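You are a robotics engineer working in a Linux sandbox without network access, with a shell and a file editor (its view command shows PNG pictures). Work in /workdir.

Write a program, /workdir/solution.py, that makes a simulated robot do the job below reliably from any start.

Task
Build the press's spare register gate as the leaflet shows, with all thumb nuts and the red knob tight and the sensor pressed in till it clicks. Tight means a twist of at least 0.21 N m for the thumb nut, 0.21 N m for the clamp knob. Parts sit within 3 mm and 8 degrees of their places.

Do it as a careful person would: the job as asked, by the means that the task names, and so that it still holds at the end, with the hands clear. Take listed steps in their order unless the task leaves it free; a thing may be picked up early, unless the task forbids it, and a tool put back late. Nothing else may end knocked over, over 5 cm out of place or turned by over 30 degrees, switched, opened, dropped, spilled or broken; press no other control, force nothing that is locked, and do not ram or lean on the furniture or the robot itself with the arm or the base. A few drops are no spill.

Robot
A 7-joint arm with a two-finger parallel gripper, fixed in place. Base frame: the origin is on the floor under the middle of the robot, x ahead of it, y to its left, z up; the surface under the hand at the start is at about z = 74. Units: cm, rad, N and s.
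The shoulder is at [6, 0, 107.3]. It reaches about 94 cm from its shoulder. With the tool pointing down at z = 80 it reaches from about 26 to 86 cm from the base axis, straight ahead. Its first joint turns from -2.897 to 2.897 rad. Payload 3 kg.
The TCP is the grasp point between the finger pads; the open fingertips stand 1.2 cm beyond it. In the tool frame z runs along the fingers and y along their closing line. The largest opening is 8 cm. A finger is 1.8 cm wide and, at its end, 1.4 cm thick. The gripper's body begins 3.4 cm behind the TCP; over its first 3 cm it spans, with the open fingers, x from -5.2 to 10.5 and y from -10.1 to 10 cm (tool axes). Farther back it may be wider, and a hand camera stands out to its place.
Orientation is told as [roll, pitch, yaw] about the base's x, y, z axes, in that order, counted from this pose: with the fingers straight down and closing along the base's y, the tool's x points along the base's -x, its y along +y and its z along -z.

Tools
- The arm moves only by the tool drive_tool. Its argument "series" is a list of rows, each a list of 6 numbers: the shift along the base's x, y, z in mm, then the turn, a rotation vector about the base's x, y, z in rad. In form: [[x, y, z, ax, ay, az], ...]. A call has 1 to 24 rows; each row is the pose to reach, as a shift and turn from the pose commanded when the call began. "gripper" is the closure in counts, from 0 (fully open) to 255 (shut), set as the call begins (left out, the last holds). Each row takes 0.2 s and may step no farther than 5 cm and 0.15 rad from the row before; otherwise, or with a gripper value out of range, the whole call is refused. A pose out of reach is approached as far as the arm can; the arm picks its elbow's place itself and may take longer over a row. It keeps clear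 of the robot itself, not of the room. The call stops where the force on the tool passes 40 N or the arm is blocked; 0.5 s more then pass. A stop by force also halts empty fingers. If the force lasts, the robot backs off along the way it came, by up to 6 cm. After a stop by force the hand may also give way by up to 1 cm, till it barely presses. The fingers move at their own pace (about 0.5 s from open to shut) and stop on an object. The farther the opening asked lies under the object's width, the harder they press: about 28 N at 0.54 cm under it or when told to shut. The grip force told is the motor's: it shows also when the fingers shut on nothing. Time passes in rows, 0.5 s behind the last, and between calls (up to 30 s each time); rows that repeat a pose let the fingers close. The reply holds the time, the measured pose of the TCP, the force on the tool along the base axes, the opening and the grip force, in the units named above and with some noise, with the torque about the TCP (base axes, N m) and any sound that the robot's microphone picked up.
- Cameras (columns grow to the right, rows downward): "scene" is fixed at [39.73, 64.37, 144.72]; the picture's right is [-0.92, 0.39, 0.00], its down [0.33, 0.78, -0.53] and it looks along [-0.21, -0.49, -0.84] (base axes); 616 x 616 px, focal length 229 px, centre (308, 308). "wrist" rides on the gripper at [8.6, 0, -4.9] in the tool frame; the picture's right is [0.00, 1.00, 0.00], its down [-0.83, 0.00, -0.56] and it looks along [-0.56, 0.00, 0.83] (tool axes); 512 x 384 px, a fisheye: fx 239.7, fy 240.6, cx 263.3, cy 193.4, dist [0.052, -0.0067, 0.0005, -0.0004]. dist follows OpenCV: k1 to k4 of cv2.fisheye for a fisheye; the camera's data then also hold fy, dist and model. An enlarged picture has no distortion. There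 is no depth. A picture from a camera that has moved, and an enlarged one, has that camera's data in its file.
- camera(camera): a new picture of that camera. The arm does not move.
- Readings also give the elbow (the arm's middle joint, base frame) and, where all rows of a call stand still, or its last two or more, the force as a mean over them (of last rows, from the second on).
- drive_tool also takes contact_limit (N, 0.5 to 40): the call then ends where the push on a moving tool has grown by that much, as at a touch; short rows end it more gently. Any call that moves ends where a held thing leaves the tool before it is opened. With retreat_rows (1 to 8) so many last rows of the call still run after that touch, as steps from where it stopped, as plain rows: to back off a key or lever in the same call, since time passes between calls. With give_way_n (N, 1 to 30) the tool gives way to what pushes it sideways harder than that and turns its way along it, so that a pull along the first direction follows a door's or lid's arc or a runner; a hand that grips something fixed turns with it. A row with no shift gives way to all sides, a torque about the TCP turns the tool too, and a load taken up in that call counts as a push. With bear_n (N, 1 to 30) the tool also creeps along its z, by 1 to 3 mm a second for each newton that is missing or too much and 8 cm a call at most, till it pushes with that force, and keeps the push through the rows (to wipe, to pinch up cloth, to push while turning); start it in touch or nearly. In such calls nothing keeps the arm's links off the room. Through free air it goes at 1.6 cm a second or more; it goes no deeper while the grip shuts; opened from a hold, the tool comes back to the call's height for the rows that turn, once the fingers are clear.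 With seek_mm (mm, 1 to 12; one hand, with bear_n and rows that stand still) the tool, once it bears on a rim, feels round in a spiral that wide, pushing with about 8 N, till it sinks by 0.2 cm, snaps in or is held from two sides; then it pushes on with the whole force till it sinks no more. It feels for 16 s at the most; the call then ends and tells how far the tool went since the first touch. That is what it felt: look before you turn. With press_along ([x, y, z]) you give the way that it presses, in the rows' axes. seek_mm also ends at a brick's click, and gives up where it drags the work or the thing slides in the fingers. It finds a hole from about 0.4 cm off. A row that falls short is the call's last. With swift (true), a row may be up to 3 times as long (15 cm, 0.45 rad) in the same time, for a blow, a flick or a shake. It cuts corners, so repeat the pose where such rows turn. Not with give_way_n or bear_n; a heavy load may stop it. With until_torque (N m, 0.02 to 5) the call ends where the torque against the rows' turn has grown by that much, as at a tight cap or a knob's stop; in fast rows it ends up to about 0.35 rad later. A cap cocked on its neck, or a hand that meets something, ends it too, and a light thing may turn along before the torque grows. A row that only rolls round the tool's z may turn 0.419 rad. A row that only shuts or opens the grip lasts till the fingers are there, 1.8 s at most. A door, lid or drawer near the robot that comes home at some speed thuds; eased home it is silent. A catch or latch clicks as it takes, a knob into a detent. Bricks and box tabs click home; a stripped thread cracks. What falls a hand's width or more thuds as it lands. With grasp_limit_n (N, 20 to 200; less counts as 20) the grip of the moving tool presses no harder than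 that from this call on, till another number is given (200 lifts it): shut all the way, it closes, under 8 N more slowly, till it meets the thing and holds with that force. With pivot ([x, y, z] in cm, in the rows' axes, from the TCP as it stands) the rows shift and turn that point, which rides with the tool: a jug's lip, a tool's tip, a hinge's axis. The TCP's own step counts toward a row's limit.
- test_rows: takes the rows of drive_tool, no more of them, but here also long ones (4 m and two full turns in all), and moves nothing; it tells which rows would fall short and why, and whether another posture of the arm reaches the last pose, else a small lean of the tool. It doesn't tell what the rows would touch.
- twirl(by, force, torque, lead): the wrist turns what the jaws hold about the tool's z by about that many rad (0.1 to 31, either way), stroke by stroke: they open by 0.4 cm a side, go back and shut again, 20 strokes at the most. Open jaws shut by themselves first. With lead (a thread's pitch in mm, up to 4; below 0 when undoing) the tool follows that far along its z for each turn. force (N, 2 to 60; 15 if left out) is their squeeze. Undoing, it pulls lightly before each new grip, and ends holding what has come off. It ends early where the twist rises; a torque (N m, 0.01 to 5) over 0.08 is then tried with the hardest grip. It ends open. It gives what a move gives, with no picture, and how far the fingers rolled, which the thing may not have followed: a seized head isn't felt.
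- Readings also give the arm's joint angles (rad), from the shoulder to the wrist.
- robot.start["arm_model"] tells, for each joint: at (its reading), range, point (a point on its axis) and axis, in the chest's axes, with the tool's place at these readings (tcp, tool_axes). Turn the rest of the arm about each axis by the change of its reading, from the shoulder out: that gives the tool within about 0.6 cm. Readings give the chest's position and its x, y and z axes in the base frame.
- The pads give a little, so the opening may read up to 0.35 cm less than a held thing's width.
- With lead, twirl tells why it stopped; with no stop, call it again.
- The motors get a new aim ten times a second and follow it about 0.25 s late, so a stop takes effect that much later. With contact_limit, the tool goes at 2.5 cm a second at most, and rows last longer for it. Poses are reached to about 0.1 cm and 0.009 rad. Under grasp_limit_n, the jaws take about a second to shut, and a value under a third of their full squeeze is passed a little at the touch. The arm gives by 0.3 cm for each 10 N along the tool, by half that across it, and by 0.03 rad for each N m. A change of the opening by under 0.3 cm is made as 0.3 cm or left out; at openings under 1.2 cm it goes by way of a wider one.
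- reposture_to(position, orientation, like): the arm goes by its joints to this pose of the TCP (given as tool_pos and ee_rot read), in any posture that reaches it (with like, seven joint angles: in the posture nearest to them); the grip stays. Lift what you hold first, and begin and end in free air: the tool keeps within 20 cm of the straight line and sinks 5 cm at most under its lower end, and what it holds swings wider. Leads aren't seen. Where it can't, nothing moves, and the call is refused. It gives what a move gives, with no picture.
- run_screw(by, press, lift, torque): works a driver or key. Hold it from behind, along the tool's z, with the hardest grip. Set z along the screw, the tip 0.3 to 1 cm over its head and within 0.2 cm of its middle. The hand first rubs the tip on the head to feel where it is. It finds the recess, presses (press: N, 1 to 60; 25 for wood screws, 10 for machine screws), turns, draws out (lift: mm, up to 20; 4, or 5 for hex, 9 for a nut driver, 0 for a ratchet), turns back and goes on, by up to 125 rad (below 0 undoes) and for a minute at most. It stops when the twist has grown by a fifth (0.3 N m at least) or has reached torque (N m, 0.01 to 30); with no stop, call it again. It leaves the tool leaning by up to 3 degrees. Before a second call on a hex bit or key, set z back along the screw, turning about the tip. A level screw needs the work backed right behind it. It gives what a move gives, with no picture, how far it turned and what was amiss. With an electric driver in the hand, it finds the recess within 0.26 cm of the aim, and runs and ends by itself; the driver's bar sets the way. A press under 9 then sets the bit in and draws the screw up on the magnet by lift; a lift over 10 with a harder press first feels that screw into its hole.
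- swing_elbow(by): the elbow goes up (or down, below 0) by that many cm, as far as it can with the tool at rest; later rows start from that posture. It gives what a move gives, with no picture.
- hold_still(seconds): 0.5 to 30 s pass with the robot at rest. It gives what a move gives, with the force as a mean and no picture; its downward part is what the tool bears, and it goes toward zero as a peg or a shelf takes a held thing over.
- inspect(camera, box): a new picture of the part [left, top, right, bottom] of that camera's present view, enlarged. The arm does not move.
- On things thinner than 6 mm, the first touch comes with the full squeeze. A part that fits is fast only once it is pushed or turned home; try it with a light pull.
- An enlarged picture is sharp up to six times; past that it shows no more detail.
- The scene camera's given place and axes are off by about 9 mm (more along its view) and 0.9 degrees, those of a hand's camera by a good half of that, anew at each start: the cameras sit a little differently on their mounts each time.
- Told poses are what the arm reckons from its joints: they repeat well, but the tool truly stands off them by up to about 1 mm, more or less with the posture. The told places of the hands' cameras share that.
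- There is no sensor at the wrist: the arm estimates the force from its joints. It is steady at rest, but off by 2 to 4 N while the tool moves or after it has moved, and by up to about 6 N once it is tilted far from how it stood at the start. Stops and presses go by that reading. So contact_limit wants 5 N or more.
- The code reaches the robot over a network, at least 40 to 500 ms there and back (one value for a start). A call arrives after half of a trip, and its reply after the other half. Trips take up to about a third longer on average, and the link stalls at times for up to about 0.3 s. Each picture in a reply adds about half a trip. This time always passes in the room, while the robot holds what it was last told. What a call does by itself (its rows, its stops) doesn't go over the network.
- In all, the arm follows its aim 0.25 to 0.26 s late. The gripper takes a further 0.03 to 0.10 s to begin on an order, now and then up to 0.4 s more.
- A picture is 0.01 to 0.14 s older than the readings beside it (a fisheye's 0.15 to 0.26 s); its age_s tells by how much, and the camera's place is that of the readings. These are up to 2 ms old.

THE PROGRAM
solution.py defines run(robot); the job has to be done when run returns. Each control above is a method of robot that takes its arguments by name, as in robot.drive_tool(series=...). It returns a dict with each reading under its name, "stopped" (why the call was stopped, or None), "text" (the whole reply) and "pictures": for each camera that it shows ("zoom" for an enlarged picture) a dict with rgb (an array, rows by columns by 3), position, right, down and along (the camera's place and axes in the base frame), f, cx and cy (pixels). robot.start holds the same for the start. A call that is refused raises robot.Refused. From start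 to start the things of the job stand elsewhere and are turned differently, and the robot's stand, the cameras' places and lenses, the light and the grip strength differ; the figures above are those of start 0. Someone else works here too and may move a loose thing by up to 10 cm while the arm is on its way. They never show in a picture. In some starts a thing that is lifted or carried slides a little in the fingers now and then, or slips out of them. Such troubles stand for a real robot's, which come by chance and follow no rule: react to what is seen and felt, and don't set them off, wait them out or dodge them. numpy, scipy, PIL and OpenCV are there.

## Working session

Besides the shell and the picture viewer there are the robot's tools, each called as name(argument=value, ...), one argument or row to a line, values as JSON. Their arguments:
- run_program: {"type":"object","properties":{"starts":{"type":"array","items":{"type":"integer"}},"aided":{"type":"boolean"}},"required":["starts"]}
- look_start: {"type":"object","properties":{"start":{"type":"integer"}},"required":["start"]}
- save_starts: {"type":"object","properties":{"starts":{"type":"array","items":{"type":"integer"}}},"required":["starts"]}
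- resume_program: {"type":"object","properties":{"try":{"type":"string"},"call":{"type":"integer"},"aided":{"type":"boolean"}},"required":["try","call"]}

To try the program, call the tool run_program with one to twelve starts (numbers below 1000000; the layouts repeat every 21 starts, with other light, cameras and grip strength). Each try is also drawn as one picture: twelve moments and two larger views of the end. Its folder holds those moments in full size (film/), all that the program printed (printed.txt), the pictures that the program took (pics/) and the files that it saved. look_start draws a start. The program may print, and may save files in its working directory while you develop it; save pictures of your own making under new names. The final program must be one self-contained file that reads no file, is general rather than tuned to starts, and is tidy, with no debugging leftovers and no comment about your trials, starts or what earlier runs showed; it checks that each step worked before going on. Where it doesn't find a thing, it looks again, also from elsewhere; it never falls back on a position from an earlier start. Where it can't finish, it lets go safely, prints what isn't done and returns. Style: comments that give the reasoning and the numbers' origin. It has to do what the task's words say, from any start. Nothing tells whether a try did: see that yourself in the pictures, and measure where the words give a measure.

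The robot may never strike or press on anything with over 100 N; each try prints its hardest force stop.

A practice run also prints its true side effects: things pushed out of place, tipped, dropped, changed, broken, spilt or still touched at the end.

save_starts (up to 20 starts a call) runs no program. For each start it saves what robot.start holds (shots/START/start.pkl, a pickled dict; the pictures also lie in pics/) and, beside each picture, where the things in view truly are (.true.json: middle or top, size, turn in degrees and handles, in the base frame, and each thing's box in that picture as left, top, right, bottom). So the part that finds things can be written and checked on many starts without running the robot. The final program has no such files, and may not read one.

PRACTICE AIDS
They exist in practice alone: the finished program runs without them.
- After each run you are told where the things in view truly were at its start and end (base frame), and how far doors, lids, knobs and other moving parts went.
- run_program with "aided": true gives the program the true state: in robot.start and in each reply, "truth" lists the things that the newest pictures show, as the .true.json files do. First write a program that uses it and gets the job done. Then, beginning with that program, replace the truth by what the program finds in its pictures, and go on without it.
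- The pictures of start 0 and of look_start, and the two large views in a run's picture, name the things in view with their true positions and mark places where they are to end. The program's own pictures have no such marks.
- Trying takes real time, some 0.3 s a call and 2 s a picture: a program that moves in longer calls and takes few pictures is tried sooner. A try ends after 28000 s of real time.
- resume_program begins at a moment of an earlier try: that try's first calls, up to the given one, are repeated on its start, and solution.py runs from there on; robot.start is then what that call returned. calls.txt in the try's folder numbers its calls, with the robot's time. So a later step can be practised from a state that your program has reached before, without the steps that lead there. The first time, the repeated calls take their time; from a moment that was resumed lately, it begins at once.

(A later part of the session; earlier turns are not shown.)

```bash
cd /workdir; cat src/30_vision.py src/35_calib.py
```

```text
# ---------------------------------------------------------------- pictures
class Picture:
    """A picture with its camera.  `mount` is the error of the `told` camera pose, in its own axes."""

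    def __init__(self, data, told, mount):
        self.rgb, self.told = data["rgb"], told
        self.height, self.width = self.rgb.shape[:2]
        self.f = np.array([data["f"], data.get("fy", data["f"])])
        self.centre = np.array([data["cx"], data["cy"]]) - 0.5
        self.dist = data["dist"] if data.get("model") == "fisheye" else None
        self.set_mount(mount)
        # The root evens out the grain between light and dark areas.
        self.soft = cv2.GaussianBlur(np.sqrt(self.rgb.astype(np.float32)), (0, 0), 0.8)
        self.grain = np.median(norm(self.soft[::3, 1:] - self.soft[::3, :-1], axis=2))
        self.hand = []                  # (shape, pose) of the fingers
        self.maps = {}

    def set_mount(self, mount):
        self.pose = self.told @ mount
        self.eye = self.pose[:3, 3]

    def project(self, pts, pose=None):
        q = apply(inv(self.pose if pose is None else pose), pts)
        if self.dist is None:
            return q[..., :2] / np.maximum(q[..., 2:], 1e-3) * self.f + self.centre
        return fisheye(q, self.dist) * self.f + self.centre

    def inside(self, px, margin=0):
        ok = ((px >= margin) & (px <= np.array([self.width, self.height]) - 1 - margin)).all(-1)
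        if self.dist is not None:
            ok &= norm(px - self.centre, axis=-1) < LENS_RADIUS
        return ok

    def sample(self, image, px):
        px = px.astype(np.float32)
        return cv2.remap(image, px[..., 0], px[..., 1], cv2.INTER_LINEAR, borderMode=cv2.BORDER_REPLICATE)

    def ground(self, px, height):
        """Where the ray through a pixel meets that height."""
        xy = (np.asarray(px, float) - self.centre) / self.f
        if self.dist is not None:
            xy = cv2.fisheye.undistortPoints(xy.reshape(1, 1, 2), np.eye(3), np.array(self.dist)).ravel()
        ray = self.pose[:3, :3] @ (*xy, 1)
        return self.eye + ray * (height - self.eye[2]) / min(ray[2], -1e-3)

    def scale(self, point):
        """Pixels per cm at that point."""
        return self.f[0] / norm(point - self.eye)


def fisheye(q, k):
    r = np.maximum(np.hypot(q[..., 0], q[..., 1]), 1e-9)
    a = np.arctan2(r, q[..., 2])
    return q[..., :2] * (a * (1 + k[0] * a ** 2 + k[1] * a ** 4 + k[2] * a ** 6 + k[3] * a ** 8) / r)[..., None]


def tones(soft):
    """Log brightness, blueness and greenness: light and colour cast only add constants to these."""
    r, g, b = np.moveaxis(2 * np.log(soft + 0.7), -1, 0)
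    return np.stack([(r + g + b) / 3, b - r, g - (r + b) / 2], -1)


# ---------------------------------------------------------------- fitting outlines to edges
def in_sight(pic, pts, blockers, margin=4):
    """Which of the points are in the picture and behind nothing."""
    keep = pic.inside(pic.project(pts), margin) & (apply(inv(pic.pose), pts)[:, 2] > 1)
    rays = pts - pic.eye
    rays /= norm(rays, axis=1, keepdims=True)
    for shape, pose in list(blockers) + pic.hand:
        near = keep & (norm(np.cross(rays, apply(pose, shape.middle) - pic.eye), axis=1) < shape.size / 2 + 0.5)
        if near.any():
            back = inv(pose)
            keep[near] = ~shape.hides(apply(back, pts[near]), apply(back, pic.eye), shape.slack)
    return keep


def visible_outline(pic, shape, pose, blockers, step):
    """The outline's points and tangents (own frame) that this picture can show."""
    pts, tans = shape.outline(apply(inv(pose), pic.eye), step)
    keep = in_sight(pic, apply(pose, pts), blockers)
    return pts[keep], tans[keep]


def normals(pic, pose, pts, tans):
    px = pic.project(apply(pose, pts))
    along = pic.project(apply(pose, pts + 0.01 * tans)) - px
    along /= norm(along, axis=1, keepdims=True) + 1e-9
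    return px, along, np.c_[-along[:, 1], along[:, 0]]


def nearest_edges(pic, px, along, across, window):
    """For each point, the offset (px) and weight of the best edge across the outline."""
    pitch = max(0.5, window / 16)
    steps = np.arange(-window - 2 * pitch, window + 2.01 * pitch, pitch)
    rays = px[:, None] + across[:, None] * steps[:, None]
    before, after = (pic.sample(pic.soft, rays + s * along[:, None]) + pic.sample(pic.soft, rays + 3 * s * along[:, None])
                     for s in SIDES)
    profile = (before + after) / 4
    slope = norm(profile[:, 2:] - profile[:, :-2], axis=2) / (2 * pitch)
    askew = norm(before - after, axis=2)[:, 2:-2] / 8          # the slope along the outline
    a, b, c, steps = slope[:, :-2], slope[:, 1:-1], slope[:, 2:], steps[2:-2]
    peak = (b >= a) & (b > c) & (b > max(0.12, 1.5 * pic.grain)) & (b > 2 * askew)
    merit = np.where(peak, np.minimum(b, 0.8) * np.exp(-1.4 * (steps / window) ** 2), 0)
    k = merit.argmax(1)
    a, b, c = (v[np.arange(len(k)), k] for v in (a, b, c))
    offset = steps[k] + 0.5 * pitch * (a - c) / np.minimum(a - 2 * b + c, -1e-6)
    return offset, np.where(merit.max(1) > 0, np.minimum(b / 0.6, 1), 0)


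def frame_at(shape, pose, axes):
    frame = np.eye(4) if axes is None else axes.copy()
    frame[:3, 3] = apply(pose, shape.middle)
    return frame


def fit(shape, pose, pics, sigma, windows, blockers=(), axes=None, start=(0,) * 6):
    """Moves a shape till its outline lies on the pictures' edges.

    sigma is the doubt in the given pose: shifts and turns about the shape's middle in `axes`
    (the robot's if None); the search begins `start` away from it.  windows are the search widths
    in cm, one for each round.
    Returns the pose and the share of the outline that lies on an edge.
    """
    frame = frame_at(shape, pose, axes)
    local = inv(frame) @ pose
    sigma = np.maximum(sigma, 1e-5)
    x, support = np.array(start, float), 0.0
    for width in windows:
        now = frame @ nudge(x) @ local
        rows = []
        for pic in pics:
            scale = pic.scale(frame[:3, 3])
            pts, tans = visible_outline(pic, shape, now, blockers, max(4 / scale, shape.size / 150))
            if len(pts) < 6:
                continue
            px, along, across = normals(pic, now, pts, tans)
            window = max(2.5, width * scale)
            offset, weight = nearest_edges(pic, px, along, across, window)
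            slopes = [((pic.project(apply(frame @ nudge(x + d) @ local, pts)) - px) * across).sum(1) / 1e-4
                      for d in 1e-4 * np.eye(6)]
            # An edge is placed to about half a pixel, and never better than its bevel of 0.15 mm.
            noise = np.hypot(0.5, 0.015 * scale)
            rows.append(np.c_[np.array(slopes).T / noise, offset / noise, weight,
                              np.full(len(pts), max(1.2, window / noise / 3))])
        if not rows:
            return pose, 0.0
        rows = np.vstack(rows)
        J, offset, weight, spread = rows[:, :6], rows[:, 6], rows[:, 7], rows[:, 8]
        step = np.zeros(6)
        for _ in range(6):
            # Neighbours on one edge err alike, so ten of them count as one measurement.
            w = 0.1 * weight / (1 + ((offset - J @ step) / spread) ** 2) ** 2
            step = np.linalg.solve(J.T @ (J * w[:, None]) + np.diag(sigma ** -2.0), J.T @ (w * offset) - x / sigma ** 2)
        x = x + step
        support = np.mean(np.minimum(2 * weight, 1) * (np.abs(offset - J @ step) < 2.5))
    return frame @ nudge(x) @ local, support


def edge_maps(pic, shrink):
    """Edge strength for eight directions in the picture made smaller, spread by a pixel."""
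    if shrink not in pic.maps:
        small = cv2.resize(pic.soft, None, fx=1 / shrink, fy=1 / shrink, interpolation=cv2.INTER_AREA)
        gx, gy = (cv2.Sobel(small, -1, *d, scale=1 / 8) for d in ((1, 0), (0, 1)))
        power = [norm(gx * np.cos(a) + gy * np.sin(a), axis=2) for a in np.arange(8) * np.pi / 8]
        clear = [np.tanh(np.maximum(power[k] - 1.5 * power[(k + 4) % 8] - 0.05, 0) / 0.4) for k in range(8)]
        pic.maps[shrink] = np.array([cv2.GaussianBlur(c, (0, 0), 0.6) for c in clear], np.float32)
    return pic.maps[shrink]


def directions(across):
    return np.round(np.arctan2(across[:, 1], across[:, 0]) / (np.pi / 8)).astype(int) % 8


def search(shape, poses, pic, reach, blockers=(), cell=0.12):
    """Slides the outline of each pose over the picture, up to `reach` cm; the best come first."""
    middle = apply(poses[0], shape.middle)
    scale = pic.scale(middle)
    shrink = max(1, int(round(scale * cell)))
    r = int(np.ceil(reach * scale / shrink))
    maps = np.pad(edge_maps(pic, shrink), ((0, 0), (r + 1, r + 1), (r + 1, r + 1)))
    found = []
    for pose in poses:
        pts, tans = visible_outline(pic, shape, pose, blockers, shape.size / 22)
        if len(pts) < 12:
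            continue
        px, _, across = normals(pic, pose, pts, tans)
        at = np.round((px + 0.5) / shrink - 0.5).astype(int) + 1
        votes = sum(maps[k, v:v + 2 * r + 1, u:u + 2 * r + 1] for k, (u, v) in zip(directions(across), at))
        v, u = np.unravel_index(votes.argmax(), votes.shape)
        middle = apply(pose, shape.middle)
        there = pic.ground(pic.project(middle) + shrink * np.array([u - r, v - r]), middle[2])
        found.append((votes[v, u] / (len(pts) + 10), shift(*there - middle) @ pose))
    return sorted(found, key=lambda f: -f[0])


def refit(shape, pose, pics, sigma, spread, blockers=(), axes=None):
    """Like fit, for a thing that may have moved: where it fits poorly, poses up to `spread` away are tried too."""
    windows = (0.3, 0.2, 0.1, 0.06, 0.06)
    best = fit(shape, pose, pics, sigma, windows, blockers, axes)
    if best[1] > 0.85:
        return best
    frame = frame_at(shape, pose, axes)
    step = np.maximum(np.repeat((0.12, 0.3 / shape.size), 3), np.array(spread) / 10)
    ticks = [d * np.arange(-int(s / d), int(s / d) + 1) for s, d in zip(spread, step)]
    grid = np.stack(np.meshgrid(*ticks), -1).reshape(-1, 6)
    turns, votes = Rotation.from_rotvec(grid[:, 3:]).as_matrix().transpose(0, 2, 1), np.zeros(len(grid))
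    for pic in pics:
        pts, tans = visible_outline(pic, shape, pose, blockers, shape.size / 25)
        shrink = max(1, int(round(0.1 * pic.scale(frame[:3, 3]))))
        maps = np.pad(edge_maps(pic, shrink), ((0, 0), (1, 1), (1, 1)))
        px = pic.project(apply(frame, apply(inv(frame) @ pose, pts) @ turns + grid[:, None, :3]))
        u, v = np.moveaxis(np.clip((px + 0.5) / shrink + 1, 0, np.array(maps.shape[:0:-1]) - 1).astype(int), -1, 0)
        votes += maps[directions(normals(pic, pose, pts, tans)[2]), v, u].sum(1)
    # The farther the move, the better it has to fit to be believed.
    doubt = np.maximum(sigma, np.array(spread) / 2)
    votes *= 1 - 0.08 * norm(grid / (doubt + 1e-5), axis=1)
    need = best[1] + 0.05
    for _ in range(4):
        k = votes.argmax()
        votes[(np.abs(grid - grid[k]) < 2.5 * step).all(1)] = -1
        other, support = fit(shape, pose, pics, doubt, windows, blockers, axes, grid[k])
        move = inv(frame) @ other @ inv(pose) @ frame
        merit = support - 0.08 * norm(np.r_[move[:3, 3], rotvec(move)] / (doubt + 1e-5))
        if merit > need:
            best, need = (other, support), merit
    return best


# ---------------------------------------------------------------- the base and the camera's mount
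FLAT = np.array([1, 1, 0.05, 0.002, 0.002, 0.1])      # doubt in the pose of a thing that lies on a known top


def spot_base(pic):
    """Rough poses of the base from the two blue belts on its feed table, the likeliest first."""
    cell = 0.5
    xs, ys = (np.arange(c - 60, c + 60, cell) for c in pic.eye[:2])
    px = pic.project(np.stack(np.broadcast_arrays(xs[None], ys[:, None], BENCH + 3.6), -1))
    seen = pic.inside(px)
    top = tones(pic.sample(pic.soft, px))[..., 1:]
    blue, green = np.moveaxis(np.where(seen[..., None], top, np.median(top[seen], 0)).astype(np.float32), -1, 0)
    k = np.arange(-32, 33) * cell
    found = []
    for yaw in np.radians(np.arange(0, 360, 6)):
        x = k[None] * np.cos(yaw) + k[:, None] * np.sin(yaw) - 7.8
        y = np.abs(k[:, None] * np.cos(yaw) - k[None] * np.sin(yaw))
        grey = (x > -12.3) & (x < 6) & (y < np.where(x < -3.3, 12, 8))
        belt = grey & (x < -3.1) & (y > 3.8) & (y < 6.2)
        share = belt.sum() / grey.sum()
        mean = (grey / grey.sum()).astype(np.float32)
        contrast = cv2.filter2D(blue, -1, (belt / belt.sum() - mean).astype(np.float32))
        spread = sum(cv2.filter2D(c * c, -1, mean) - cv2.filter2D(c, -1, mean) ** 2 for c in (blue, green))
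        match = contrast * np.sqrt(share / (1 - share) / (np.maximum(spread, 0) + 0.03 ** 2))
        i, j = np.unravel_index(match.argmax(), match.shape)
        found.append((match[i, j], shift(xs[j], ys[i], BENCH) @ turn(z=yaw) @ shift(x=7.8)))
    found.sort(key=lambda f: -f[0])
    fits = [fit(BASE, pose, [pic], FLAT, (1.0, 0.7, 0.5, 0.3)) for match, pose in found[:8] if match > 0.5]
    return sorted(fits, key=lambda f: -f[1])


def calibrate(pics, base):
    """The error of the camera's mount, and the base's pose, from pictures with the hand turned differently.

    The base stands still, so whatever makes it seem to move from picture to picture is the mount's error.
    Returns the mount, the base's pose and the remaining misfit in pixels.
    """
    def misfit(x):
        pose = base @ nudge(x[6:])
        out = [(pic.project(apply(pose, pts), pic.told @ nudge(x[:6])) - px).ravel() * 3 / np.sqrt(len(pts))
               for pic, pts, px in views]
        # The mount's stated error, a level base, and the bench's height to the arm's accuracy.
        return np.concatenate(out + [x[:3] / 0.6, x[3:6] / 0.012, x[9:11] / 0.002, [(pose[2, 3] - BENCH) / 0.1]])

    x = np.zeros(12)
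    for first in (True, False, False):          # each round starts the outlines nearer to their edges
        views = []
        for pic in pics:
            pic.set_mount(nudge(x[:6]))
            starts = [base @ nudge(x[6:])]
            if first:
                turned = [base @ turn(z=a) for a in np.radians((-3, -1.5, 0, 1.5, 3))]
                starts = [pose for _, pose in search(BASE, turned, pic, 3.0, cell=0.2)[:2]]
            fits = [fit(BASE, pose, [pic], np.array([1, 1, 1, 0.02, 0.02, 0.03]), (0.6, 0.4, 0.3, 0.2, 0.1, 0.1))
                    for pose in starts]
            pose, support = max(fits, key=lambda f: f[1], default=(None, 0))
            if support > 0.5:
                pts = visible_outline(pic, BASE, pose, (), 1.5)[0]
                views.append((pic, pts, pic.project(apply(pose, pts))))
        if len(views) < len(pics) - 1:
            return np.eye(4), base, np.inf
        best = least_squares(misfit, x, x_scale=[1, 1, 1, 0.03, 0.03, 0.03] * 2)
        x = best.x
    for pic in pics:
        pic.set_mount(nudge(x[:6]))
    return nudge(x[:6]), base @ nudge(x[6:]), np.sqrt(2 * best.cost / len(views)) / 3
```

```bash
cd /workdir; cat src/40_scene.py src/50_arm.py
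```

```text
# ---------------------------------------------------------------- what lies where
class Thing:
    def __init__(self, kind, pose):
        self.kind, self.shape, self.pose = kind, kind.shape, pose
        self.seated = False             # built into the gate

    @property
    def middle(self):
        return apply(self.pose, self.shape.middle)


class TopView:
    """The bench from straight above, pieced together from the steepest picture of each spot."""
    CELL = 0.25

    def __init__(self, pics, low, high, level):
        self.xs, self.ys = (np.arange(a, b, self.CELL) for a, b in zip(low, high))
        self.grid = np.stack(np.broadcast_arrays(self.xs[None], self.ys[:, None], level), -1)
        self.tones = np.full(self.grid.shape, 9.0, np.float32)          # like nothing
        self.source = np.full(self.grid.shape[:2], -1)
        self.pics = pics
        best = np.zeros(self.grid.shape[:2])
        for k, pic in enumerate(pics):
            steep = (pic.eye[2] - level) / norm(self.grid - pic.eye, axis=2)
            use = steep > np.maximum(best, 0.4)
            use[use] = in_sight(pic, self.grid[use], (), 1)
            self.tones[use] = tones(pic.sample(pic.soft, pic.project(self.grid)))[use]
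            best[use], self.source[use] = steep[use], k

    def within(self, outline):
        """The cells inside a convex outline."""
        corners = np.round((outline - self.grid[0, 0, :2]) / self.CELL).astype(np.int32)
        return cv2.fillConvexPoly(np.zeros(self.source.shape, np.uint8), corners, 1) > 0

    def shows(self, thing, blockers):
        """Whether a thing lies within the view, and most of it in sight."""
        pts = apply(thing.pose, thing.shape.skin(1.5))
        inside = (pts[:, :2] > self.grid[0, 0, :2]) & (pts[:, :2] < self.grid[-1, -1, :2])
        return inside.all(1).mean() > 0.5 and np.any([in_sight(pic, pts, blockers) for pic in self.pics], 0).mean() > 0.5

    def covered(self, thing):
        """The cells in which that thing shows."""
        out = np.zeros(self.source.shape, bool)
        near = norm(self.grid - thing.middle, axis=2) < thing.shape.size + 1
        back = inv(thing.pose)
        for k, pic in enumerate(self.pics):
            use = near & (self.source == k)
            if use.any():
                below = self.grid[use] + (self.grid[use] - pic.eye) * 0.1
                out[use] = thing.shape.hides(apply(back, below), apply(back, pic.eye), 0.1)
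        return out

    def peaks(self, like, where, kind, rest, yaws, count):
        """The places and turns at which the kind's footprint covers its colour best."""
        n = int((kind.shape.size / 2 + 1.5) / self.CELL)
        k = np.arange(-n, n + 1) * self.CELL
        under = np.stack(np.broadcast_arrays(k[None], k[:, None], -1.0), -1).reshape(-1, 3)
        under, above = apply(inv(rest), under), apply(inv(rest), (0, 0, 1e4))
        inner, outer = (np.any([solid.hides(under, above, grow) for solid in kind.cores], 0) for grow in (0, 0.8))
        rim = outer & ~inner
        stamp = (inner / inner.sum() - 0.85 * rim / rim.sum()).reshape(len(k), -1).astype(np.float32)
        best, turns = np.full(like.shape, -1.0), np.zeros(like.shape)
        for yaw in yaws:
            turned = cv2.warpAffine(stamp, cv2.getRotationMatrix2D((n, n), -np.degrees(yaw), 1), stamp.shape)
            match = cv2.filter2D(like, -1, turned, borderType=cv2.BORDER_CONSTANT)
            turns[match > best] = yaw
            best = np.maximum(best, match)
        best *= where
        found = []
        while len(found) < count and best.max() > 0.08:
            i, j = np.unravel_index(best.argmax(), best.shape)
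            found.append((self.xs[j], self.ys[i], turns[i, j]))
            best[np.hypot(self.xs[None] - self.xs[j], self.ys[:, None] - self.ys[i]) < 1.5 + 0.08 * kind.shape.size] = 0
        return found


class Scene:
    """All that is known to be on the bench."""

    def __init__(self, base, pics):
        self.base = Thing(GATE, base)
        self.things = [self.base]
        self.bench = base[2, 3]
        self.clutter = np.zeros((0, 3))         # points on things that are no part of the job
        self.outline = None                     # of the bench top
        self.ghosts = []                        # finds that a closer look did not bear out
        self.misses = []                        # tool poses at which a grasp failed
        # Round the base most of the ground is bare, and greener than anything that lies on it.
        view = TopView(pics, base[:2, 3] - 30, base[:2, 3] + 30, self.bench)
        ground = view.tones[(view.source >= 0) & ~view.covered(self.base)]
        self.bench_tone = np.median(ground[ground[:, 2] > np.percentile(ground[:, 2], 85) - 0.04], 0)

    def of(self, kind):
        return [t for t in self.things if t.kind is kind]

    def loose(self, kinds=COUNTS):
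        return [t for t in self.things if t.kind in kinds and not t.seated]

    def missing(self, *kinds):
        return sum(COUNTS[kind] - len(self.of(kind)) for kind in kinds)

    def on_base(self, thing):
        x, y, _ = apply(inv(self.base.pose), thing.middle)
        return BASE.low[0] < x < BASE.high[0] and abs(y) < 15

    def blockers(self, *but):
        return [(t.shape, t.pose) for t in self.things if t not in but]

    def level(self, x, y):
        """The height of what a thing would rest on there."""
        z = np.arange(0.05, 13, 0.1)
        column = np.c_[x + 0 * z, y + 0 * z, self.bench + z]
        inside = sum(t.shape.distance(apply(inv(t.pose), column)) < 0
                     for t in self.things if t.kind in FIXTURES or t.seated)
        return self.bench + (z[inside > 0].max() + 0.05 if inside.any() else 0)

    def colour_match(self, kind, pose, pics, blockers):
        """How much of the thing shows in its colour; of several boxes, the worst counts."""
        shares = []
        for solid in kind.cores:
            pts = solid.skin(max(0.4, solid.size / 25))
            inner = apply(pose, pts + 0.25 * (solid.middle - pts))
            samples = [np.zeros(3)]
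            for pic in pics:
                seen = in_sight(pic, apply(pose, pts), blockers) & ~kind.shape.hides(pts, apply(inv(pose), pic.eye))
                if seen.any():
                    shades = tones(pic.sample(pic.soft, pic.project(inner[seen])[None]))[0]
                    samples.append(kind.likeness(shades - self.bench_tone))
            shares.append(np.concatenate(samples).mean())
        return min(shares)

    def locate(self, kind, pose, pics, reach, blockers, swing=0.0, sigma=FLAT):
        """The best pose within `reach` and `swing` of the given one, and its merit from 0 to 1."""
        pts = apply(pose, kind.shape.skin(max(1.0, kind.shape.size / 10)))
        seen = np.array([in_sight(pic, pts, blockers) for pic in pics])
        shown = seen.sum(1) * np.sqrt([pic.scale(pts.mean(0)) for pic in pics])
        pics = [pics[k] for k in np.argsort(shown)[::-1][:4] if shown[k] > 0.3 * max(shown)]
        if not pics:
            return pose, 0.0
        middle = shift(*apply(pose, kind.shape.middle))
        steps = int(swing * kind.shape.size / 0.5)
        turns = [middle @ turn(z=a) @ inv(middle) @ pose for a in np.linspace(-swing, swing, 2 * steps + 1) * (steps > 0)]
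        fits = [fit(kind.shape, start, pics, sigma, (0.35, 0.2, 0.1, 0.1), blockers)
                for _, start in search(kind.shape, turns, pics[0], reach, blockers)[:2]]
        pose, support = max(fits, key=lambda f: f[1], default=(pose, 0.0))
        colour = self.colour_match(kind, pose, pics, blockers)
        return pose, support * min(1, colour / 0.55) * min(1, seen.any(0).mean() / 0.5)

    def find(self, kind, view, count, rests, but=()):
        """Up to `count` things of that kind that are not yet known, as (merit, pose), the best first."""
        others = [t for t in self.things if t not in but]
        like = kind.likeness(view.tones - self.bench_tone).astype(np.float32)
        for thing in others:
            # Something may lie on the base, the rack or the cradle; where it has their colour, it comes last.
            alike = min(1, 3 * kind.likeness(thing.kind.colour[0])) if thing.kind in FIXTURES else np.inf
            like[view.covered(thing)] *= max(0, 1 - 0.75 * alike)
        found, where = [], view.within(self.outline)
        for rest in rests:
            yaws = kind.yaws(rest, 1.5)
            swing = 0.0 if len(yaws) == 1 else yaws[1] * (2 if kind.shape.size < 8 else 1)
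            if kind is LEAFLET:         # it faces the worker, as the base does; the floor's edges do not
                yaws = yaws[np.abs(wrap(yaws - yaw_of(self.base.pose))) < 0.7]
            for x, y, yaw in view.peaks(like, where, kind, rest, yaws, count + 4):
                level = self.level(x, y) if kind.shape.size < 10 else self.bench
                for way in (0, np.pi) if kind is RACK else (0,):
                    pose, merit = self.locate(kind, shift(x, y, level) @ turn(z=yaw + way) @ rest, view.pics, 1.5,
                                              self.blockers(*but), swing)
                    found.append((merit, pose))
        best = []
        for merit, pose in sorted(found, key=lambda f: -f[0]):
            skin = apply(pose, np.vstack([kind.shape.skin(0.5), kind.cores[0].middle]))
            taken = self.blockers(*but) + [(kind.shape, p) for _, p in best]
            ghost = any(g.kind is kind and norm(between(g.pose, pose)[:3]) < 0.7 for g in self.ghosts)
            if merit > 0.3 and not ghost and all(s.distance(apply(inv(p), skin)).min() > -0.35 for s, p in taken):
                best.append((merit, pose))
        return best[:count]

    def add(self, kind, pose, pics):
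        """Notes a thing, and what belongs with it."""
        self.things.append(Thing(kind, pose))
        if kind is LEAFLET:
            self.things.append(Thing(STAND, pose @ inv(kind.rests[0])))
        if kind is RACK:
            fingers = [self.locate(FINGER, pose @ seat, pics, 0.4, self.blockers()) for seat in RACK_SEATS]
            fingers = sorted(fingers, key=lambda f: -f[1])[:COUNTS[FINGER] - len(self.of(FINGER))]
            self.things += [Thing(FINGER, finger) for finger, merit in fingers if merit > 0.2]
        if kind is PINCH and not self.of(CRADLE):
            under = shift(*pose[:2, 3], self.bench) @ turn(z=np.arctan2(pose[1, 2], pose[0, 2]))
            tries = [self.locate(CRADLE, under @ shift(y=3 * s), pics, 0.3, self.blockers()) for s in SIDES]
            self.things.append(Thing(CRADLE, max(tries, key=lambda t: t[1])[0]))

    def update(self, view):
        """Forgets the things that this view shows to be gone, and looks in it for all that are missing."""
        for thing in self.loose() + self.of(RACK) + self.of(CRADLE):
            if view.shows(thing, self.blockers(thing)):
                thing.pose, merit = self.locate(thing.kind, thing.pose, view.pics, 0.5, self.blockers(thing), 0.1)
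                if merit < 0.3:
                    note("gone", thing.kind.name, merit)  # DEV
                    self.things.remove(thing)
        # Things are looked for as they usually lie before they are looked for toppled.  Large and
        # boldly coloured ones come first, and then no longer mislead the search for the others.
        order = (LEAFLET, RACK, DRIVE, PINCH, BRIDGE, BAR, GUIDE, PAD, SENSOR, KNOB, SPRING, BLOCK, NUT, FINGER)
        for usual, kind in itertools.product((True, False), order):
            missing = (COUNTS[kind] or 1) - len(self.of(kind))
            if missing > 0:
                for merit, pose in self.find(kind, view, missing, kind.rests[:1] if usual else kind.rests):
                    if merit > (0.55 if usual else 0.3):
                        note("found", kind.name, (inv(self.base.pose) @ pose)[:3, 3], pose[2, :3], merit)  # DEV
                        self.add(kind, pose, view.pics)
        self.map_clutter(view)

    def map_clutter(self, view):
        """Notes what is neither bench nor a known thing, and takes it to be 1 cm high."""
        known = np.any([view.covered(t) for t in self.things], 0).astype(np.uint8)
        odd = view.within(self.outline) & (np.abs(view.tones - self.bench_tone) > (1.2, 0.2, 0.09)).any(-1)
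        odd &= (view.source >= 0) & (cv2.dilate(known, np.ones((7, 7))) == 0)
        stale = ((self.clutter[:, :2] > view.grid[0, 0, :2]) & (self.clutter[:, :2] < view.grid[-1, -1, :2])).all(1)
        self.clutter = np.vstack([self.clutter[~stale], view.grid[cv2.erode(odd.astype(np.uint8), np.ones((2, 2))) > 0]])

    def map_bench(self, view):
        """Notes the outline of all that is bench-coloured."""
        green = (np.abs(view.tones - self.bench_tone) < (0.8, 0.12, 0.05)).all(-1).astype(np.uint8)
        hull = cv2.convexHull(cv2.findNonZero(cv2.erode(green, np.ones((5, 5)))))
        self.outline = view.grid[0, 0, :2] + hull[:, 0] * view.CELL

    def inland(self, point):
        """How far a point lies inside the bench's edge."""
        return cv2.pointPolygonTest(self.outline.astype(np.float32), tuple(map(float, point[:2])), True)


class Relief:
    """The heights of all that is on the bench round a point.  What clears it can always rise straight up."""
    CELLS = 400

    def __init__(self, scene, centre, cell, margins, but=()):
        self.cell, self.margins = cell, margins
        self.low = centre[:2] - cell * self.CELLS / 2
        heights = np.full((self.CELLS, self.CELLS), scene.bench, np.float32)
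        near = [t for t in scene.things if t not in but and norm(t.middle - centre) < t.shape.size / 2 + 0.7 * cell * self.CELLS]
        for pts in [apply(t.pose, t.shape.skin(cell)) for t in near]:
            np.maximum.at(heights, self.cells(pts), pts[:, 2])
        for dx, dy in itertools.product((0, 0.12), repeat=2):
            np.maximum.at(heights, self.cells(scene.clutter + (dx, dy, 0)), scene.clutter[:, 2])
        heights = cv2.morphologyEx(heights, cv2.MORPH_CLOSE, np.ones((3, 3)))
        heights[[0, -1]] = heights[:, [0, -1]] = scene.bench        # what lay outside has piled up on the border
        self.widened = []
        for n in np.round(np.array(margins) / cell).astype(int):
            k = np.arange(-n, n + 1)
            self.widened.append(cv2.dilate(heights, (np.hypot(k[None], k[:, None]) < n + 0.5).astype(np.uint8)))

    def cells(self, pts):
        ij = np.clip(((pts[..., :2] - self.low) / self.cell).astype(int), 0, self.CELLS - 1)
        return ij[..., 0], ij[..., 1]

    def gaps(self, poses, pts):
        """For each margin and pose: the least height of the points over the relief widened by that margin."""
        world = pts @ poses[:, :3, :3].transpose(0, 2, 1) + poses[:, None, :3, 3]
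        cells = self.cells(world)
        return np.array([(world[..., 2] - heights[cells]).min(1) for heights in self.widened])


# ---------------------------------------------------------------- the arm
class Trouble(Exception):
    """A step did not work out."""


def polar(T):
    """A tool pose as bearing, radius, height, yaw against the bearing, and lean (two numbers).

    Paths that are straight in these keep off the robot and inside the range of its last joint,
    which allows a yaw of -2.08 to 3.65 against the bearing.
    """
    upright = T @ DOWN
    axis = np.cross((0, 0, 1), upright[:3, 2])
    lean = axis * np.arctan2(norm(axis), upright[2, 2]) / max(norm(axis), 1e-9)
    yaw = yaw_of(turn(*-lean) @ upright)
    bearing = np.arctan2(T[1, 3], T[0, 3] - SHOULDER[0])
    return np.array([bearing, norm(T[:2, 3] - SHOULDER[:2]), T[2, 3], wrap(yaw - bearing - 0.785) + 0.785,
                     *apply(turn(z=-yaw), lean)[:2]])


def unpolar(v):
    bearing, radius, z, yaw, *lean = v
    return (shift(SHOULDER[0] + radius * np.cos(bearing), radius * np.sin(bearing), z)
            @ turn(z=bearing + yaw) @ turn(*lean) @ DOWN)


def counts(opening):
    """The opening falls evenly from 8 cm at 0 counts to none at 255."""
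    return int(np.clip(255 * (1 - opening / 8.05), 0, 255))


class Arm:
    def __init__(self, robot):
        self.robot = robot
        model = robot.start["arm_model"]
        chest = np.array(robot.start["chest position"])
        self.at, self.limits = np.array(model["at"]), np.array(model["range"])
        self.points, self.axes = np.array(model["point"]) + chest, np.array([unit(a) for a in model["axis"]])
        self.sounds = []
        self.read(robot.start)
        self.home = self.tool           # the tool's pose at the readings self.at
        self.aim, self.trust = self.tool, 0
        self.mount = np.eye(4)

    def read(self, reply):
        self.tool = shift(*reply["tool_pos"])
        self.tool[:3, :3] = Rotation.from_euler("xyz", reply["ee_rot"]).as_matrix() @ DOWN[:3, :3]
        self.opening = reply["gripper_width"]
        self.squeeze = reply["gripper_force"]  # DEV
        self.force, self.torque = np.array(reply["ft_force"]), np.array(reply["torque"])  # DEV
        self.stopped = reply["stopped"]
        self.sounds += [line for line in reply["text"].splitlines() if line.startswith("heard")]

    def drive(self, poses, **options):
        rows = [between(self.aim, T) * (10, 10, 10, 1, 1, 1) for T in poses]
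        try:
            self.read(self.robot.drive_tool(series=np.round(rows, 5).tolist(), **options))
        except self.robot.Refused as refusal:
            raise Trouble(f"a move was refused: {refusal}")
        self.aim = poses[-1]
        if self.stopped or "bear_n" in options:
            self.aim, self.trust = self.tool, 0

    def follow(self, poses, **options):
        """Drives through the poses, one row each; tells whether it got to the end.

        Rows count from the commanded pose, which is not told.  The measured pose scatters
        round it by half a millimetre, so a running mean of the difference keeps track of it.
        """
        poses = line(self.aim, poses[0], 4.5) + list(poses[1:])
        for k in range(0, len(poses), 24):
            self.drive(poses[k:k + 24], **options)
            off = between(self.aim, self.tool)
            if self.stopped or norm(off[:3]) > 2.5:
                self.aim, self.trust = self.tool, 0
                return False
            self.trust = 1 if norm(off[:3]) > 0.2 or norm(off[3:]) > 0.02 else min(self.trust + 1, 4)
            self.aim = moved(self.aim, off / self.trust)
        return True

    def glide(self, goal, step=1.5, rest=0, **options):
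        """A straight move; `rest` rows at its end let the arm come to a stand."""
        return self.follow(line(self.aim, goal, step) + [goal] * rest, **options)

    def rise(self, by, step=1.0, **options):
        return self.glide(shift(z=by) @ self.aim, step, **options)

    def rolls(self, by, step=0.4):
        """A row in which the fingers move, and then rows that only roll round the tool's z."""
        return [self.aim @ turn(z=a) for a in np.linspace(0, by, int(np.ceil(abs(by) / step)) + 1)]

    def set_opening(self, opening):
        self.drive([self.aim] * 2, gripper=counts(opening))
        if opening and not self.trust:          # rid of its load, the tool springs to the commanded pose
            self.aim, self.trust = self.tool, 1

    def slack(self, poses):
        """How far (rad) the joints stay from their limits at each pose; below zero out of reach."""
        v = np.array([polar(T) for T in poses])
        q = np.c_[v[:, 0], np.tile((0.4, 0, 1.7, 0, 1.04), (len(v), 1)), -v[:, 3]]
        for _ in range(16):
            R, t, columns = np.tile(np.eye(3), (len(q), 1, 1)), np.zeros((len(q), 3)), []
            for point, axis, angle in zip(self.points, self.axes, (q - self.at).T):
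                columns.append((R @ axis, R @ point + t))
                R = R @ Rotation.from_rotvec(np.outer(angle, axis)).as_matrix()
                t = columns[-1][1] - R @ point
            tcp = R @ self.home[:3, 3] + t
            # A radian counts as 30 cm.
            J = np.stack([np.c_[np.cross(a, tcp - p) / 30, a] for a, p in columns], -1)
            error = np.c_[(poses[:, :3, 3] - tcp) / 30,
                          Rotation.from_matrix(poses[:, :3, :3] @ (R @ self.home[:3, :3]).transpose(0, 2, 1)).as_rotvec()]
            Jt = J.transpose(0, 2, 1)
            step = (Jt @ np.linalg.solve(J @ Jt + 0.003 * np.eye(6), error[..., None]))[..., 0]
            q = q + step / np.maximum(1, np.abs(step).max(1, keepdims=True) / 0.5)
        limits = self.limits.copy()
        limits[3, 0] = 0.5              # the elbow is straight at 0.47, and the arm is at its longest
        return np.where(norm(error, axis=1) < 0.01, np.minimum(q - limits[:, 0], limits[:, 1] - q).min(1), -1.0)

    def picture(self, point=None, radius=None):
        """A wrist picture enlarged round that point, or as wide as an enlarged one can be."""
        centre, half = np.array([263.0, 192.0]), 190
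        if point is not None:
            q = apply(inv(self.tool @ CAMERA @ self.mount), point)
            half = int(np.clip(240 * radius / norm(q), 45, 190))
            centre = np.clip(fisheye(q, LENS) * 240 + centre, half, np.array([512, 384]) - half)
        box = [int(c + s * half) for s in (-1, 1) for c in centre]
        return self.develop(self.robot.inspect(camera="wrist", box=box)["pictures"]["zoom"])

    def develop(self, data):
        # The camera's place is taken from the tool's, so that both share any offset of the readings.
        pic = Picture(data, self.tool @ CAMERA, self.mount)
        pic.hand = [(hand_shape(round(self.opening, 1)), self.tool)]
        return pic
```

```bash
cd /workdir; cat src/55_grasp.py src/60_survey.py
```

```text
# ---------------------------------------------------------------- choosing a grasp
# Where the pads may take each part: the point between them, the part's axis along which they
# close (3: between x and y), the width there, and a price for holding it badly.  A price of POOR or more only serves
# to move the part to a better spot.
POOR = 2.0
HOLDS = {
    BAR: [((x, 0, 0.7), 1, 2.8, price) for x, price in ((0, 0), (1, 0.4), (-1, 0.4), (2, 1.2), (-2, 1.2), (4, POOR),
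                                                        (-4, POOR), (7, 3), (-7, 3))] + [((0, 0, 0.7), 2, 1.4, POOR)],
    FINGER: [((0, 0, 2.8), 1, 0.8, 0), ((0, 0, 3.3), 1, 0.8, 0.3), ((0, 0, 2.8), 0, 2.0, 0.4), ((0, 0, 2), 0, 2.0, POOR)],
    NUT: [((0, 0, 1.0), 1, 2.8, 0), ((0, 0, 0.8), 2, 1.6, POOR)],
    BLOCK: [((0, 0, 2.75), 1, 1.68, 0), ((0, 0, 3.05), 1, 1.68, 0.3), ((0, 0, 1.7), 1, 1.68, POOR),
            ((0, 0, 2.25), 2, 4.5, POOR), ((0, 0, 2.75), 3, 2.3, 2.5), ((0, 0, 4.1), 1, 0.6, 3), ((0, 0, 4.1), 3, 0.6, 3)],
    SPRING: [((0, 0, 1.1), 1, 1.6, 0), ((0, 0, 1.5), 1, 1.6, 0.3), ((0, 0, 1), 2, 2.0, POOR)],
    BRIDGE: [((0, 2, 0.6), 1, 6.4, 0), ((0, 2.3, 0.6), 0, 2.7, 1.0)] + [((x, 0, 0.6), 1, 2.4, POOR) for x in (-2.6, 2.6)],
    SENSOR: [((0, 0, 4.4), 1, 2.2, 0), ((0, 0, 2.78), 2, 5.55, POOR)] + [((0, 0, z), 1, 1.08, POOR) for z in (1.8, 1.0)],
    PAD: [((x, 0, 1.3), 1, 1.8, 0.3 * abs(x)) for x in (0, 1.5, -1.5)] + [((0, 0, 1.3), 0, 5.0, 0.6), ((0, 0, 1.1), 2, 2.2, POOR)],
    GUIDE: [((x, 0, 0.7), 1, 2.4, 0.3 * abs(x)) for x in (0, 1.5, -1.5, 2.9, -2.9)] + [((0, 0, 0.7), 2, 1.4, POOR)],
    KNOB: [((0, 0, 1.0), 1, 3.2, 0), ((0, 0, 0.8), 2, 1.6, POOR)]}
HOLDS[DRIVE] = HOLDS[PINCH] = [((0, 0, z), 1, 2.4, 0.3 * abs(z)) for z in (0, 1.2, -1.2, 2.5, -2.5)]
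MARGINS = (0.1, 0.2, 0.4, 0.8)          # room beside the hand ...
CRAMPED = np.array([1.5, 0.7, 0.2, 0])  # ... and the price of having no more
PLAY = 0.4                              # between each pad and the part on the way down
RELEASE = 0.2                           # and when they let go of it
# Makeshifts for a tight spot: less play, the hand set off to one side (cm), and their prices.
SQUEEZES = [(PLAY, 0, 0), (0.2, 0, 0.7)] + [(play, side * by, price) for side in SIDES for play, by, price
                                            in ((PLAY, 0.35, 0.7), (0.2, 0.35, 1.4), (PLAY, 0.65, 1.5))]
DETOUR = 3.5                            # the price from which it pays to set a part down and take it anew
PAD_POINTS = np.array([(x, 0, z) for x in np.linspace(-0.9, 0.9, 19) for z in np.linspace(-0.7, 1.2, 20)])

# The tool's pose in the part's frame, and where the part is set down on its way (None: in its seat).
Plan = collections.namedtuple("Plan", "price thing width play grasp stage")


@functools.cache
def symmetries(kind):
    spins = [turn(z=a) for a in np.linspace(0, 2 * np.pi, kind.spins or 24, endpoint=False)]
    if kind in (BLOCK, SENSOR, NUT, KNOB):
        return np.array(spins)
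    middle = shift(z=kind.shape.middle[2])
    return np.array(spins + [s @ middle @ turn(y=np.pi) @ inv(middle) for s in spins])


@functools.cache
def grasps(kind):
    """(price, width, the tool's pose in the part's frame), with the hand pitched every 15 degrees."""
    out = []
    # How far the point lies beyond the TCP.  The drive roller goes so deep between the tables
    # that only the last of the fingers fits beside it.
    depth = 0.75 if kind is DRIVE else 0.5
    for point, axis, width, price in HOLDS[kind]:
        closing = (turn(z=np.pi / 2), np.eye(4), turn(x=np.pi / 2), turn(z=np.pi / 4))[axis]
        for way, pitch in itertools.product((0, np.pi) if kind.spins == 1 or axis == 2 else (0,), np.arange(-11, 13) * np.pi / 12):
            out.append((price, width, shift(*point) @ closing @ turn(y=pitch) @ turn(z=way) @ DOWN @ shift(z=-depth)))
    return out


def lean_price(tools):
    """The hand may lean by up to 0.9 rad, though less on the camera's side, and little across the jaws."""
    lean = np.arccos(np.clip(-tools[:, 2, 2], -1, 1))
    across = np.abs(tools[:, 2, 1])
    return np.where((lean < 0.9) & (across < 0.55), 1.5 * lean ** 2 + across, np.inf)


def bite(kind, width, grasp):
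    """How widely (cm, rms) the pads touch the part."""
    gap = kind.shape.distance(apply(grasp, PAD_POINTS + (0, width / 2, 0)))
    pts = PAD_POINTS[gap < min(gap.min(), 0.1) + 0.02]
    return norm(pts.std(0)) if len(pts) > 5 else 0.0


class Planner:
    def __init__(self, arm, scene, thing):
        self.arm, self.scene, self.thing, self.kind = arm, scene, thing, thing.kind
        self.reliefs = {}

    def gaps(self, pose, tools, opening):
        spot = tuple(np.round(apply(pose, self.kind.shape.middle)))
        if spot not in self.reliefs:
            self.reliefs[spot] = Relief(self.scene, np.array(spot), 0.1, MARGINS, [self.thing])
        return self.reliefs[spot].gaps(tools, hand_points(round(opening, 1)))

    def reach_price(self, tools):
        slack = np.minimum(*self.arm.slack(np.vstack([tools, shift(z=8) @ tools])).reshape(2, -1))
        return np.where(slack > 0.1, 2 * np.maximum(0.4 - slack, 0), np.inf)

    def options(self, pose, grasp, near):
        """The turns of the part into itself that leave the hand upright enough, and their prices."""
        turns = symmetries(self.kind)
        price = lean_price(pose @ turns @ grasp)
        turns, price = turns[price < np.inf], price[price < np.inf]
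        # Of equally good ones, the one that needs least turning of the hand.
        return turns, price + 0.03 * np.abs([polar(T)[3] - polar(near)[3] for T in pose @ turns @ grasp])

    def pick(self, pose, width, grasp, aside):
        """The price of taking the part at that pose, the pads' play, and the grasp, turned and raised as need be.

        With `aside` the pads may also take it off their middle.
        """
        turns, base = self.options(pose, grasp, self.arm.tool)
        best = np.inf, None, None
        if not len(turns):
            return best
        upright = pose @ turns @ grasp
        base = base + self.reach_price(upright)
        for miss in self.scene.misses:
            base += [1.5 * (norm(between(miss, T) * (1, 1, 1, 3, 3, 3)) < 1) for T in upright]
        for play, by, extra in SQUEEZES:
            if base.min() + extra < best[0] and (aside or not by):
                tools = upright @ shift(x=by)
                gaps = np.minimum(*(self.gaps(pose, T, width + 2 * play) for T in (tools, tools @ shift(z=-2))))
                lift = np.maximum(0.2 - gaps, 0)
                price = base + extra + CRAMPED[:, None] + 2 * lift
                margin, k = np.unravel_index(price.argmin(), price.shape)
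                held = inv(pose) @ shift(z=lift[margin, k]) @ tools[k]
                hold = bite(self.kind, width, held)
                price = price[margin, k] + 8 * max(0.38 - hold, 0)
                if hold > 0.2 and price < best[0]:
                    best = price, play, held
        return best

    def place(self, goal, width, grasp, near):
        """The price of setting the part down at the goal, and its turn into itself for that."""
        turns, price = self.options(goal, grasp, near)
        if not len(turns):
            return np.inf, None
        tools = goal @ turns @ grasp
        price += np.where(self.gaps(goal, tools, width + 2 * RELEASE) > 0.08, CRAMPED[:, None], np.inf).min(0)
        price += self.reach_price(tools)
        return price.min(), turns[price.argmin()]

    def arc(self, goal, width, grasp):
        """The longest clockwise stroke of the hand round a stud: its price, the nut's turn at its start, its length."""
        if grasp[2, 2] > -0.997:        # a leaning hand cannot roll about the stud
            return np.inf, None, 0
        step = 0.1
        turns = np.array([turn(z=a) for a in np.arange(3.5, -1.95, -step) - polar(goal @ grasp)[3]])
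        tools = goal @ turns @ grasp
        free = (self.gaps(goal, tools, width + 2 * PLAY) > 0.12) & (self.reach_price(tools) < np.inf)
        best = np.inf, None, 0
        for cramped, row in zip(CRAMPED[1:], free[1:]):
            for clear, run in itertools.groupby(range(len(row)), row.__getitem__):
                run = list(run)
                n = min(len(run) - 1, 30)
                if clear and n > 6 and cramped + 1 / (n * step) < best[0]:
                    best = cramped + 1 / (n * step), turns[run[(len(run) - n) // 2]], n * step
        return best

    def carry(self, start, goal, final=True):
        """The cheapest way to bring the part from one pose to the other with one grasp, or None."""
        turns = symmetries(self.kind)
        screwed = final and self.kind in SCREWED
        options = [(price + lean_price(start @ turns @ G).min() + lean_price(goal @ turns @ G).min(), price, width, G)
                   for price, width, G in grasps(self.kind) if (price < POOR or not final) and not (screwed and G[2, 2] > -0.99)]
        best, limit = None, 9.0
        for least, price, width, grasp in sorted(options, key=lambda o: o[0]):
            if least >= limit:
                break
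            taking, play, grasp = self.pick(start, width, grasp, not final)
            price += taking
            if price < limit:
                price += (self.arc(goal, width, grasp) if screwed else self.place(goal, width, grasp, start @ grasp))[0]
            if price < limit:
                best, limit = Plan(price, self.thing, width, play, grasp, None if final else goal), price
        return best

    def stages(self, table=True):
        """For each way the part can lie, the roomiest spot on the bench within easy reach.

        A small part may also lie on the feed table: only up there can the hand lean 45 degrees
        toward its camera, which standing a fallen part up calls for.
        """
        scene, shape = self.scene, self.kind.shape
        spots = apply(scene.base.pose, [(x, y, 0) for x in range(-26, 32, 2) for y in range(-44, 45, 2)])
        spots = spots[[scene.inland(p) > shape.size / 2 + 4 for p in spots]]
        awkward = (0.5 * np.maximum(np.abs(norm(spots[:, :2] - SHOULDER[:2], axis=1) - 50) - 8, 0)
                   + 0.04 * norm(spots - self.thing.middle, axis=1))
        margins = np.array([1.5, 3, 4.5, 6, 8])
        relief = Relief(scene, scene.base.middle, 0.5, margins, [self.thing])
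        found = []
        for rest in self.kind.bench_rests:
            for yaw in self.kind.yaws(rest, 0.8 * shape.size):
                lying = turn(z=yaw_of(scene.base.pose) + yaw) @ rest
                poses = np.array([shift(*p) @ lying for p in spots])
                room = ((relief.gaps(poses, shape.skin(1.5)) > -0.2) * margins[:, None]).max(0)
                if room.any():
                    found.append(poses[np.where(room > 0, room - awkward, -np.inf).argmax()])
                high = shift(*apply(scene.base.pose, (-9, 0, 3.6))) @ lying
                if table and shape.size < 9 and relief.gaps(high[None], shape.skin(1.5))[0, 0] > -0.2:
                    found.append(high)
        return found

    def cheapest(self, start, stages):
        plans = [self.carry(start, stage, False) for stage in stages]
        return min(filter(None, plans), key=lambda plan: plan.price, default=None)

    def detour(self, goal):
        """The first move of a way to the goal over one or two stages, or None."""
        stages = self.stages()
        ready = [stage for stage in stages if (plan := self.carry(stage, goal)) and plan.price < DETOUR]
        return (self.cheapest(self.thing.pose, ready)
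                or self.cheapest(self.thing.pose, [stage for stage in stages if self.cheapest(stage, ready[:4])]))


# ---------------------------------------------------------------- getting about and looking round
# Turn against the base, pitch and distance of the views that calibrate the camera: turns of over a
# quarter circle show its sideways error, and the pitches its error in height.
CALIBRATION_VIEWS = ((-1.2, 0.1, 30), (0, 0.55, 29), (1.3, 0.1, 30), (2.6, 0.25, 29), (1.3, 0.45, 29), (0, 0, 32))
# Spots in the gate's frame whose pictures, each 40 cm wide, cover the bench within the arm's reach.
SURVEY_SPOTS = ((-4, 36), (14, 24), (14, -8), (18, -38), (-8, -42), (-12, -18), (-12, 10))


def view_pose(point, distance, yaw, pitch):
    """The tool's pose that has the point in the middle of the picture."""
    return shift(*point) @ turn(z=yaw) @ turn(y=pitch) @ DOWN @ shift(*-apply(CAMERA, (0, 0, distance)))


class Surveyor:
    def __init__(self, robot):
        self.arm = Arm(robot)
        self.scene = None
        self.held = None                # the thing in the hand,
        self.grip = None                # its pose in the tool's frame,
        self.width = None               # and the opening on it
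        self.spot = None                # where the hand was last at work

    def carried_points(self):
        pts = hand_points(round(self.arm.opening, 1))
        return pts if self.held is None else np.vstack([pts, apply(self.grip, self.held.shape.skin(0.6))])

    def travel(self, goal):
        """Straight up, over whatever is in the way with 1.5 cm to spare, and straight down.

        It also keeps 5 cm over the bench, higher than any part that someone may have moved.
        """
        arm = self.arm
        a, b = polar(arm.aim), polar(goal)
        # Rows of at most 4 cm and 0.13 rad.
        n = int(max(norm((b - a)[:3] * (max(a[1], b[1]), 1, 1)) / 4, (abs(b[0] + b[3] - a[0] - a[3]) + norm((b - a)[4:])) / 0.13)) + 1
        path = np.array([unpolar(v) for v in np.linspace(a, b, 3 * n + 1)])
        if self.scene is not None:
            relief = Relief(self.scene, self.scene.base.middle, 0.5, (1.5,), [self.held])
            relief.widened[0] = np.maximum(relief.widened[0], self.scene.bench + 3.5)
            need = path[:, 2, 3] + 1.5 - relief.gaps(path, self.carried_points())[0]
            need = np.maximum(path[:, 2, 3], maximum_filter1d(need, 5))
            path[:, 2, 3] = np.minimum(np.maximum.accumulate(need), np.maximum.accumulate(need[::-1])[::-1])
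        poses = [arm.aim]
        for k, corner in enumerate(list(path[::3]) + [goal]):
            if norm(between(poses[-1], corner)) > 0.05:
                # At either end the arm gets a row to catch up, so that it cuts no corner.
                poses += line(poses[-1], corner, 4.5, 0.14) if 0 < k <= n else [poses[-1]] * (k > 0) + line(poses[-1], corner, 2.5) + [corner]
        arm.follow(poses[1:] + [goal, goal])
        self.track()
        if norm(between(arm.tool, goal)) > 0.5:
            raise Trouble(f"the arm did not get where it should: {arm.stopped or 'out of reach'}")

    def track(self):
        if self.held is not None:
            self.held.pose = self.arm.tool @ self.grip

    def look_at(self, point, distance, radius, turns=(0, 0.8, -0.8, 1.6)):
        """A picture of that point from as steeply above as the arm can reach."""
        bearing = np.arctan2(point[1], point[0] - SHOULDER[0])
        options = [(0.3 * abs(a) - pitch, view_pose(point, distance, bearing + a, pitch))
                   for a in turns for pitch in (0.45, 0.25, 0.05, -0.15, -0.35)]
        poses = np.array([pose for _, pose in sorted(options, key=lambda o: o[0])])
        good = self.arm.slack(poses) > 0.2
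        if self.scene is not None:
            good &= Relief(self.scene, point, 0.5, (2.5,)).gaps(poses, self.carried_points())[0] > 2.5
        if not good.any():
            return None
        self.travel(poses[good.argmax()])
        return self.arm.picture(point, radius)

    def find_base(self):
        """Finds the base in the first picture, else in a sweep from side to side, and calibrates on it."""
        arm = self.arm
        for bearing in (None, 0, 0.6, 1.2, -0.6, -1.2):
            if bearing is None:
                pic = arm.develop(arm.robot.start["pictures"]["wrist"])
            else:
                self.travel(unpolar((bearing, 42, BENCH + 38, 0, 0, 0.2)))
                pic = arm.develop(arm.robot.camera(camera="wrist")["pictures"]["wrist"])
            found = spot_base(pic)
            if not found or found[0][1] < 0.45:
                continue
            base, pics = found[0][0], []
            for yaw, pitch, distance in CALIBRATION_VIEWS:
                middle = apply(base, (0, 0, 3))
                pose = view_pose(middle, distance, yaw_of(base) + yaw, pitch)
                if arm.slack(pose[None])[0] > 0.1:
                    self.travel(pose)
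                    pics.append(arm.picture(middle, 0.52 * distance))
            mount, base, misfit = calibrate(pics, base)
            note("calibrated", mount[:3, 3], base[:3, 3], misfit, len(pics))  # DEV
            if len(pics) >= 4 and misfit < 1.2:
                arm.mount, self.scene = mount, Scene(base, pics)
                return pics
        raise Trouble("the gate's base was not found")

    def survey(self, pics=()):
        """Looks over the whole bench."""
        scene = self.scene
        pics = list(pics) + [self.look_at(apply(scene.base.pose, (*spot, 0)), 37, 18.5) for spot in SURVEY_SPOTS]
        corners = apply(scene.base.pose, [(x, y, 0) for x in (-28, 36) for y in (-60, 54)])[:, :2]
        view = TopView([p for p in pics if p], corners.min(0), corners.max(0), scene.bench + 1)
        if scene.outline is None:
            scene.map_bench(view)
        scene.update(view)

    def look_round(self, point):
        """Looks at what lies within 15 cm of a point, from two sides because the towers hide much."""
        point = np.array([*point[:2], self.scene.bench])
        pics = [self.look_at(point, 34, 18, turns) for turns in ((0, -0.8), (1.6, 0.8))]
        if any(pics):
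            self.scene.update(TopView([p for p in pics if p], point[:2] - 16, point[:2] + 16, point[2] + 1))

    def search(self):
        """Looks ever more widely for as long as any part is missing."""
        scene = self.scene
        if scene.missing(*COUNTS):
            self.survey()
        if scene.missing(*COUNTS):
            scene.ghosts = []
        for spot in ((0, 8), (0, -8)) + SURVEY_SPOTS:
            if scene.missing(*COUNTS):
                self.look_round(apply(scene.base.pose, (*spot, 0)))
```

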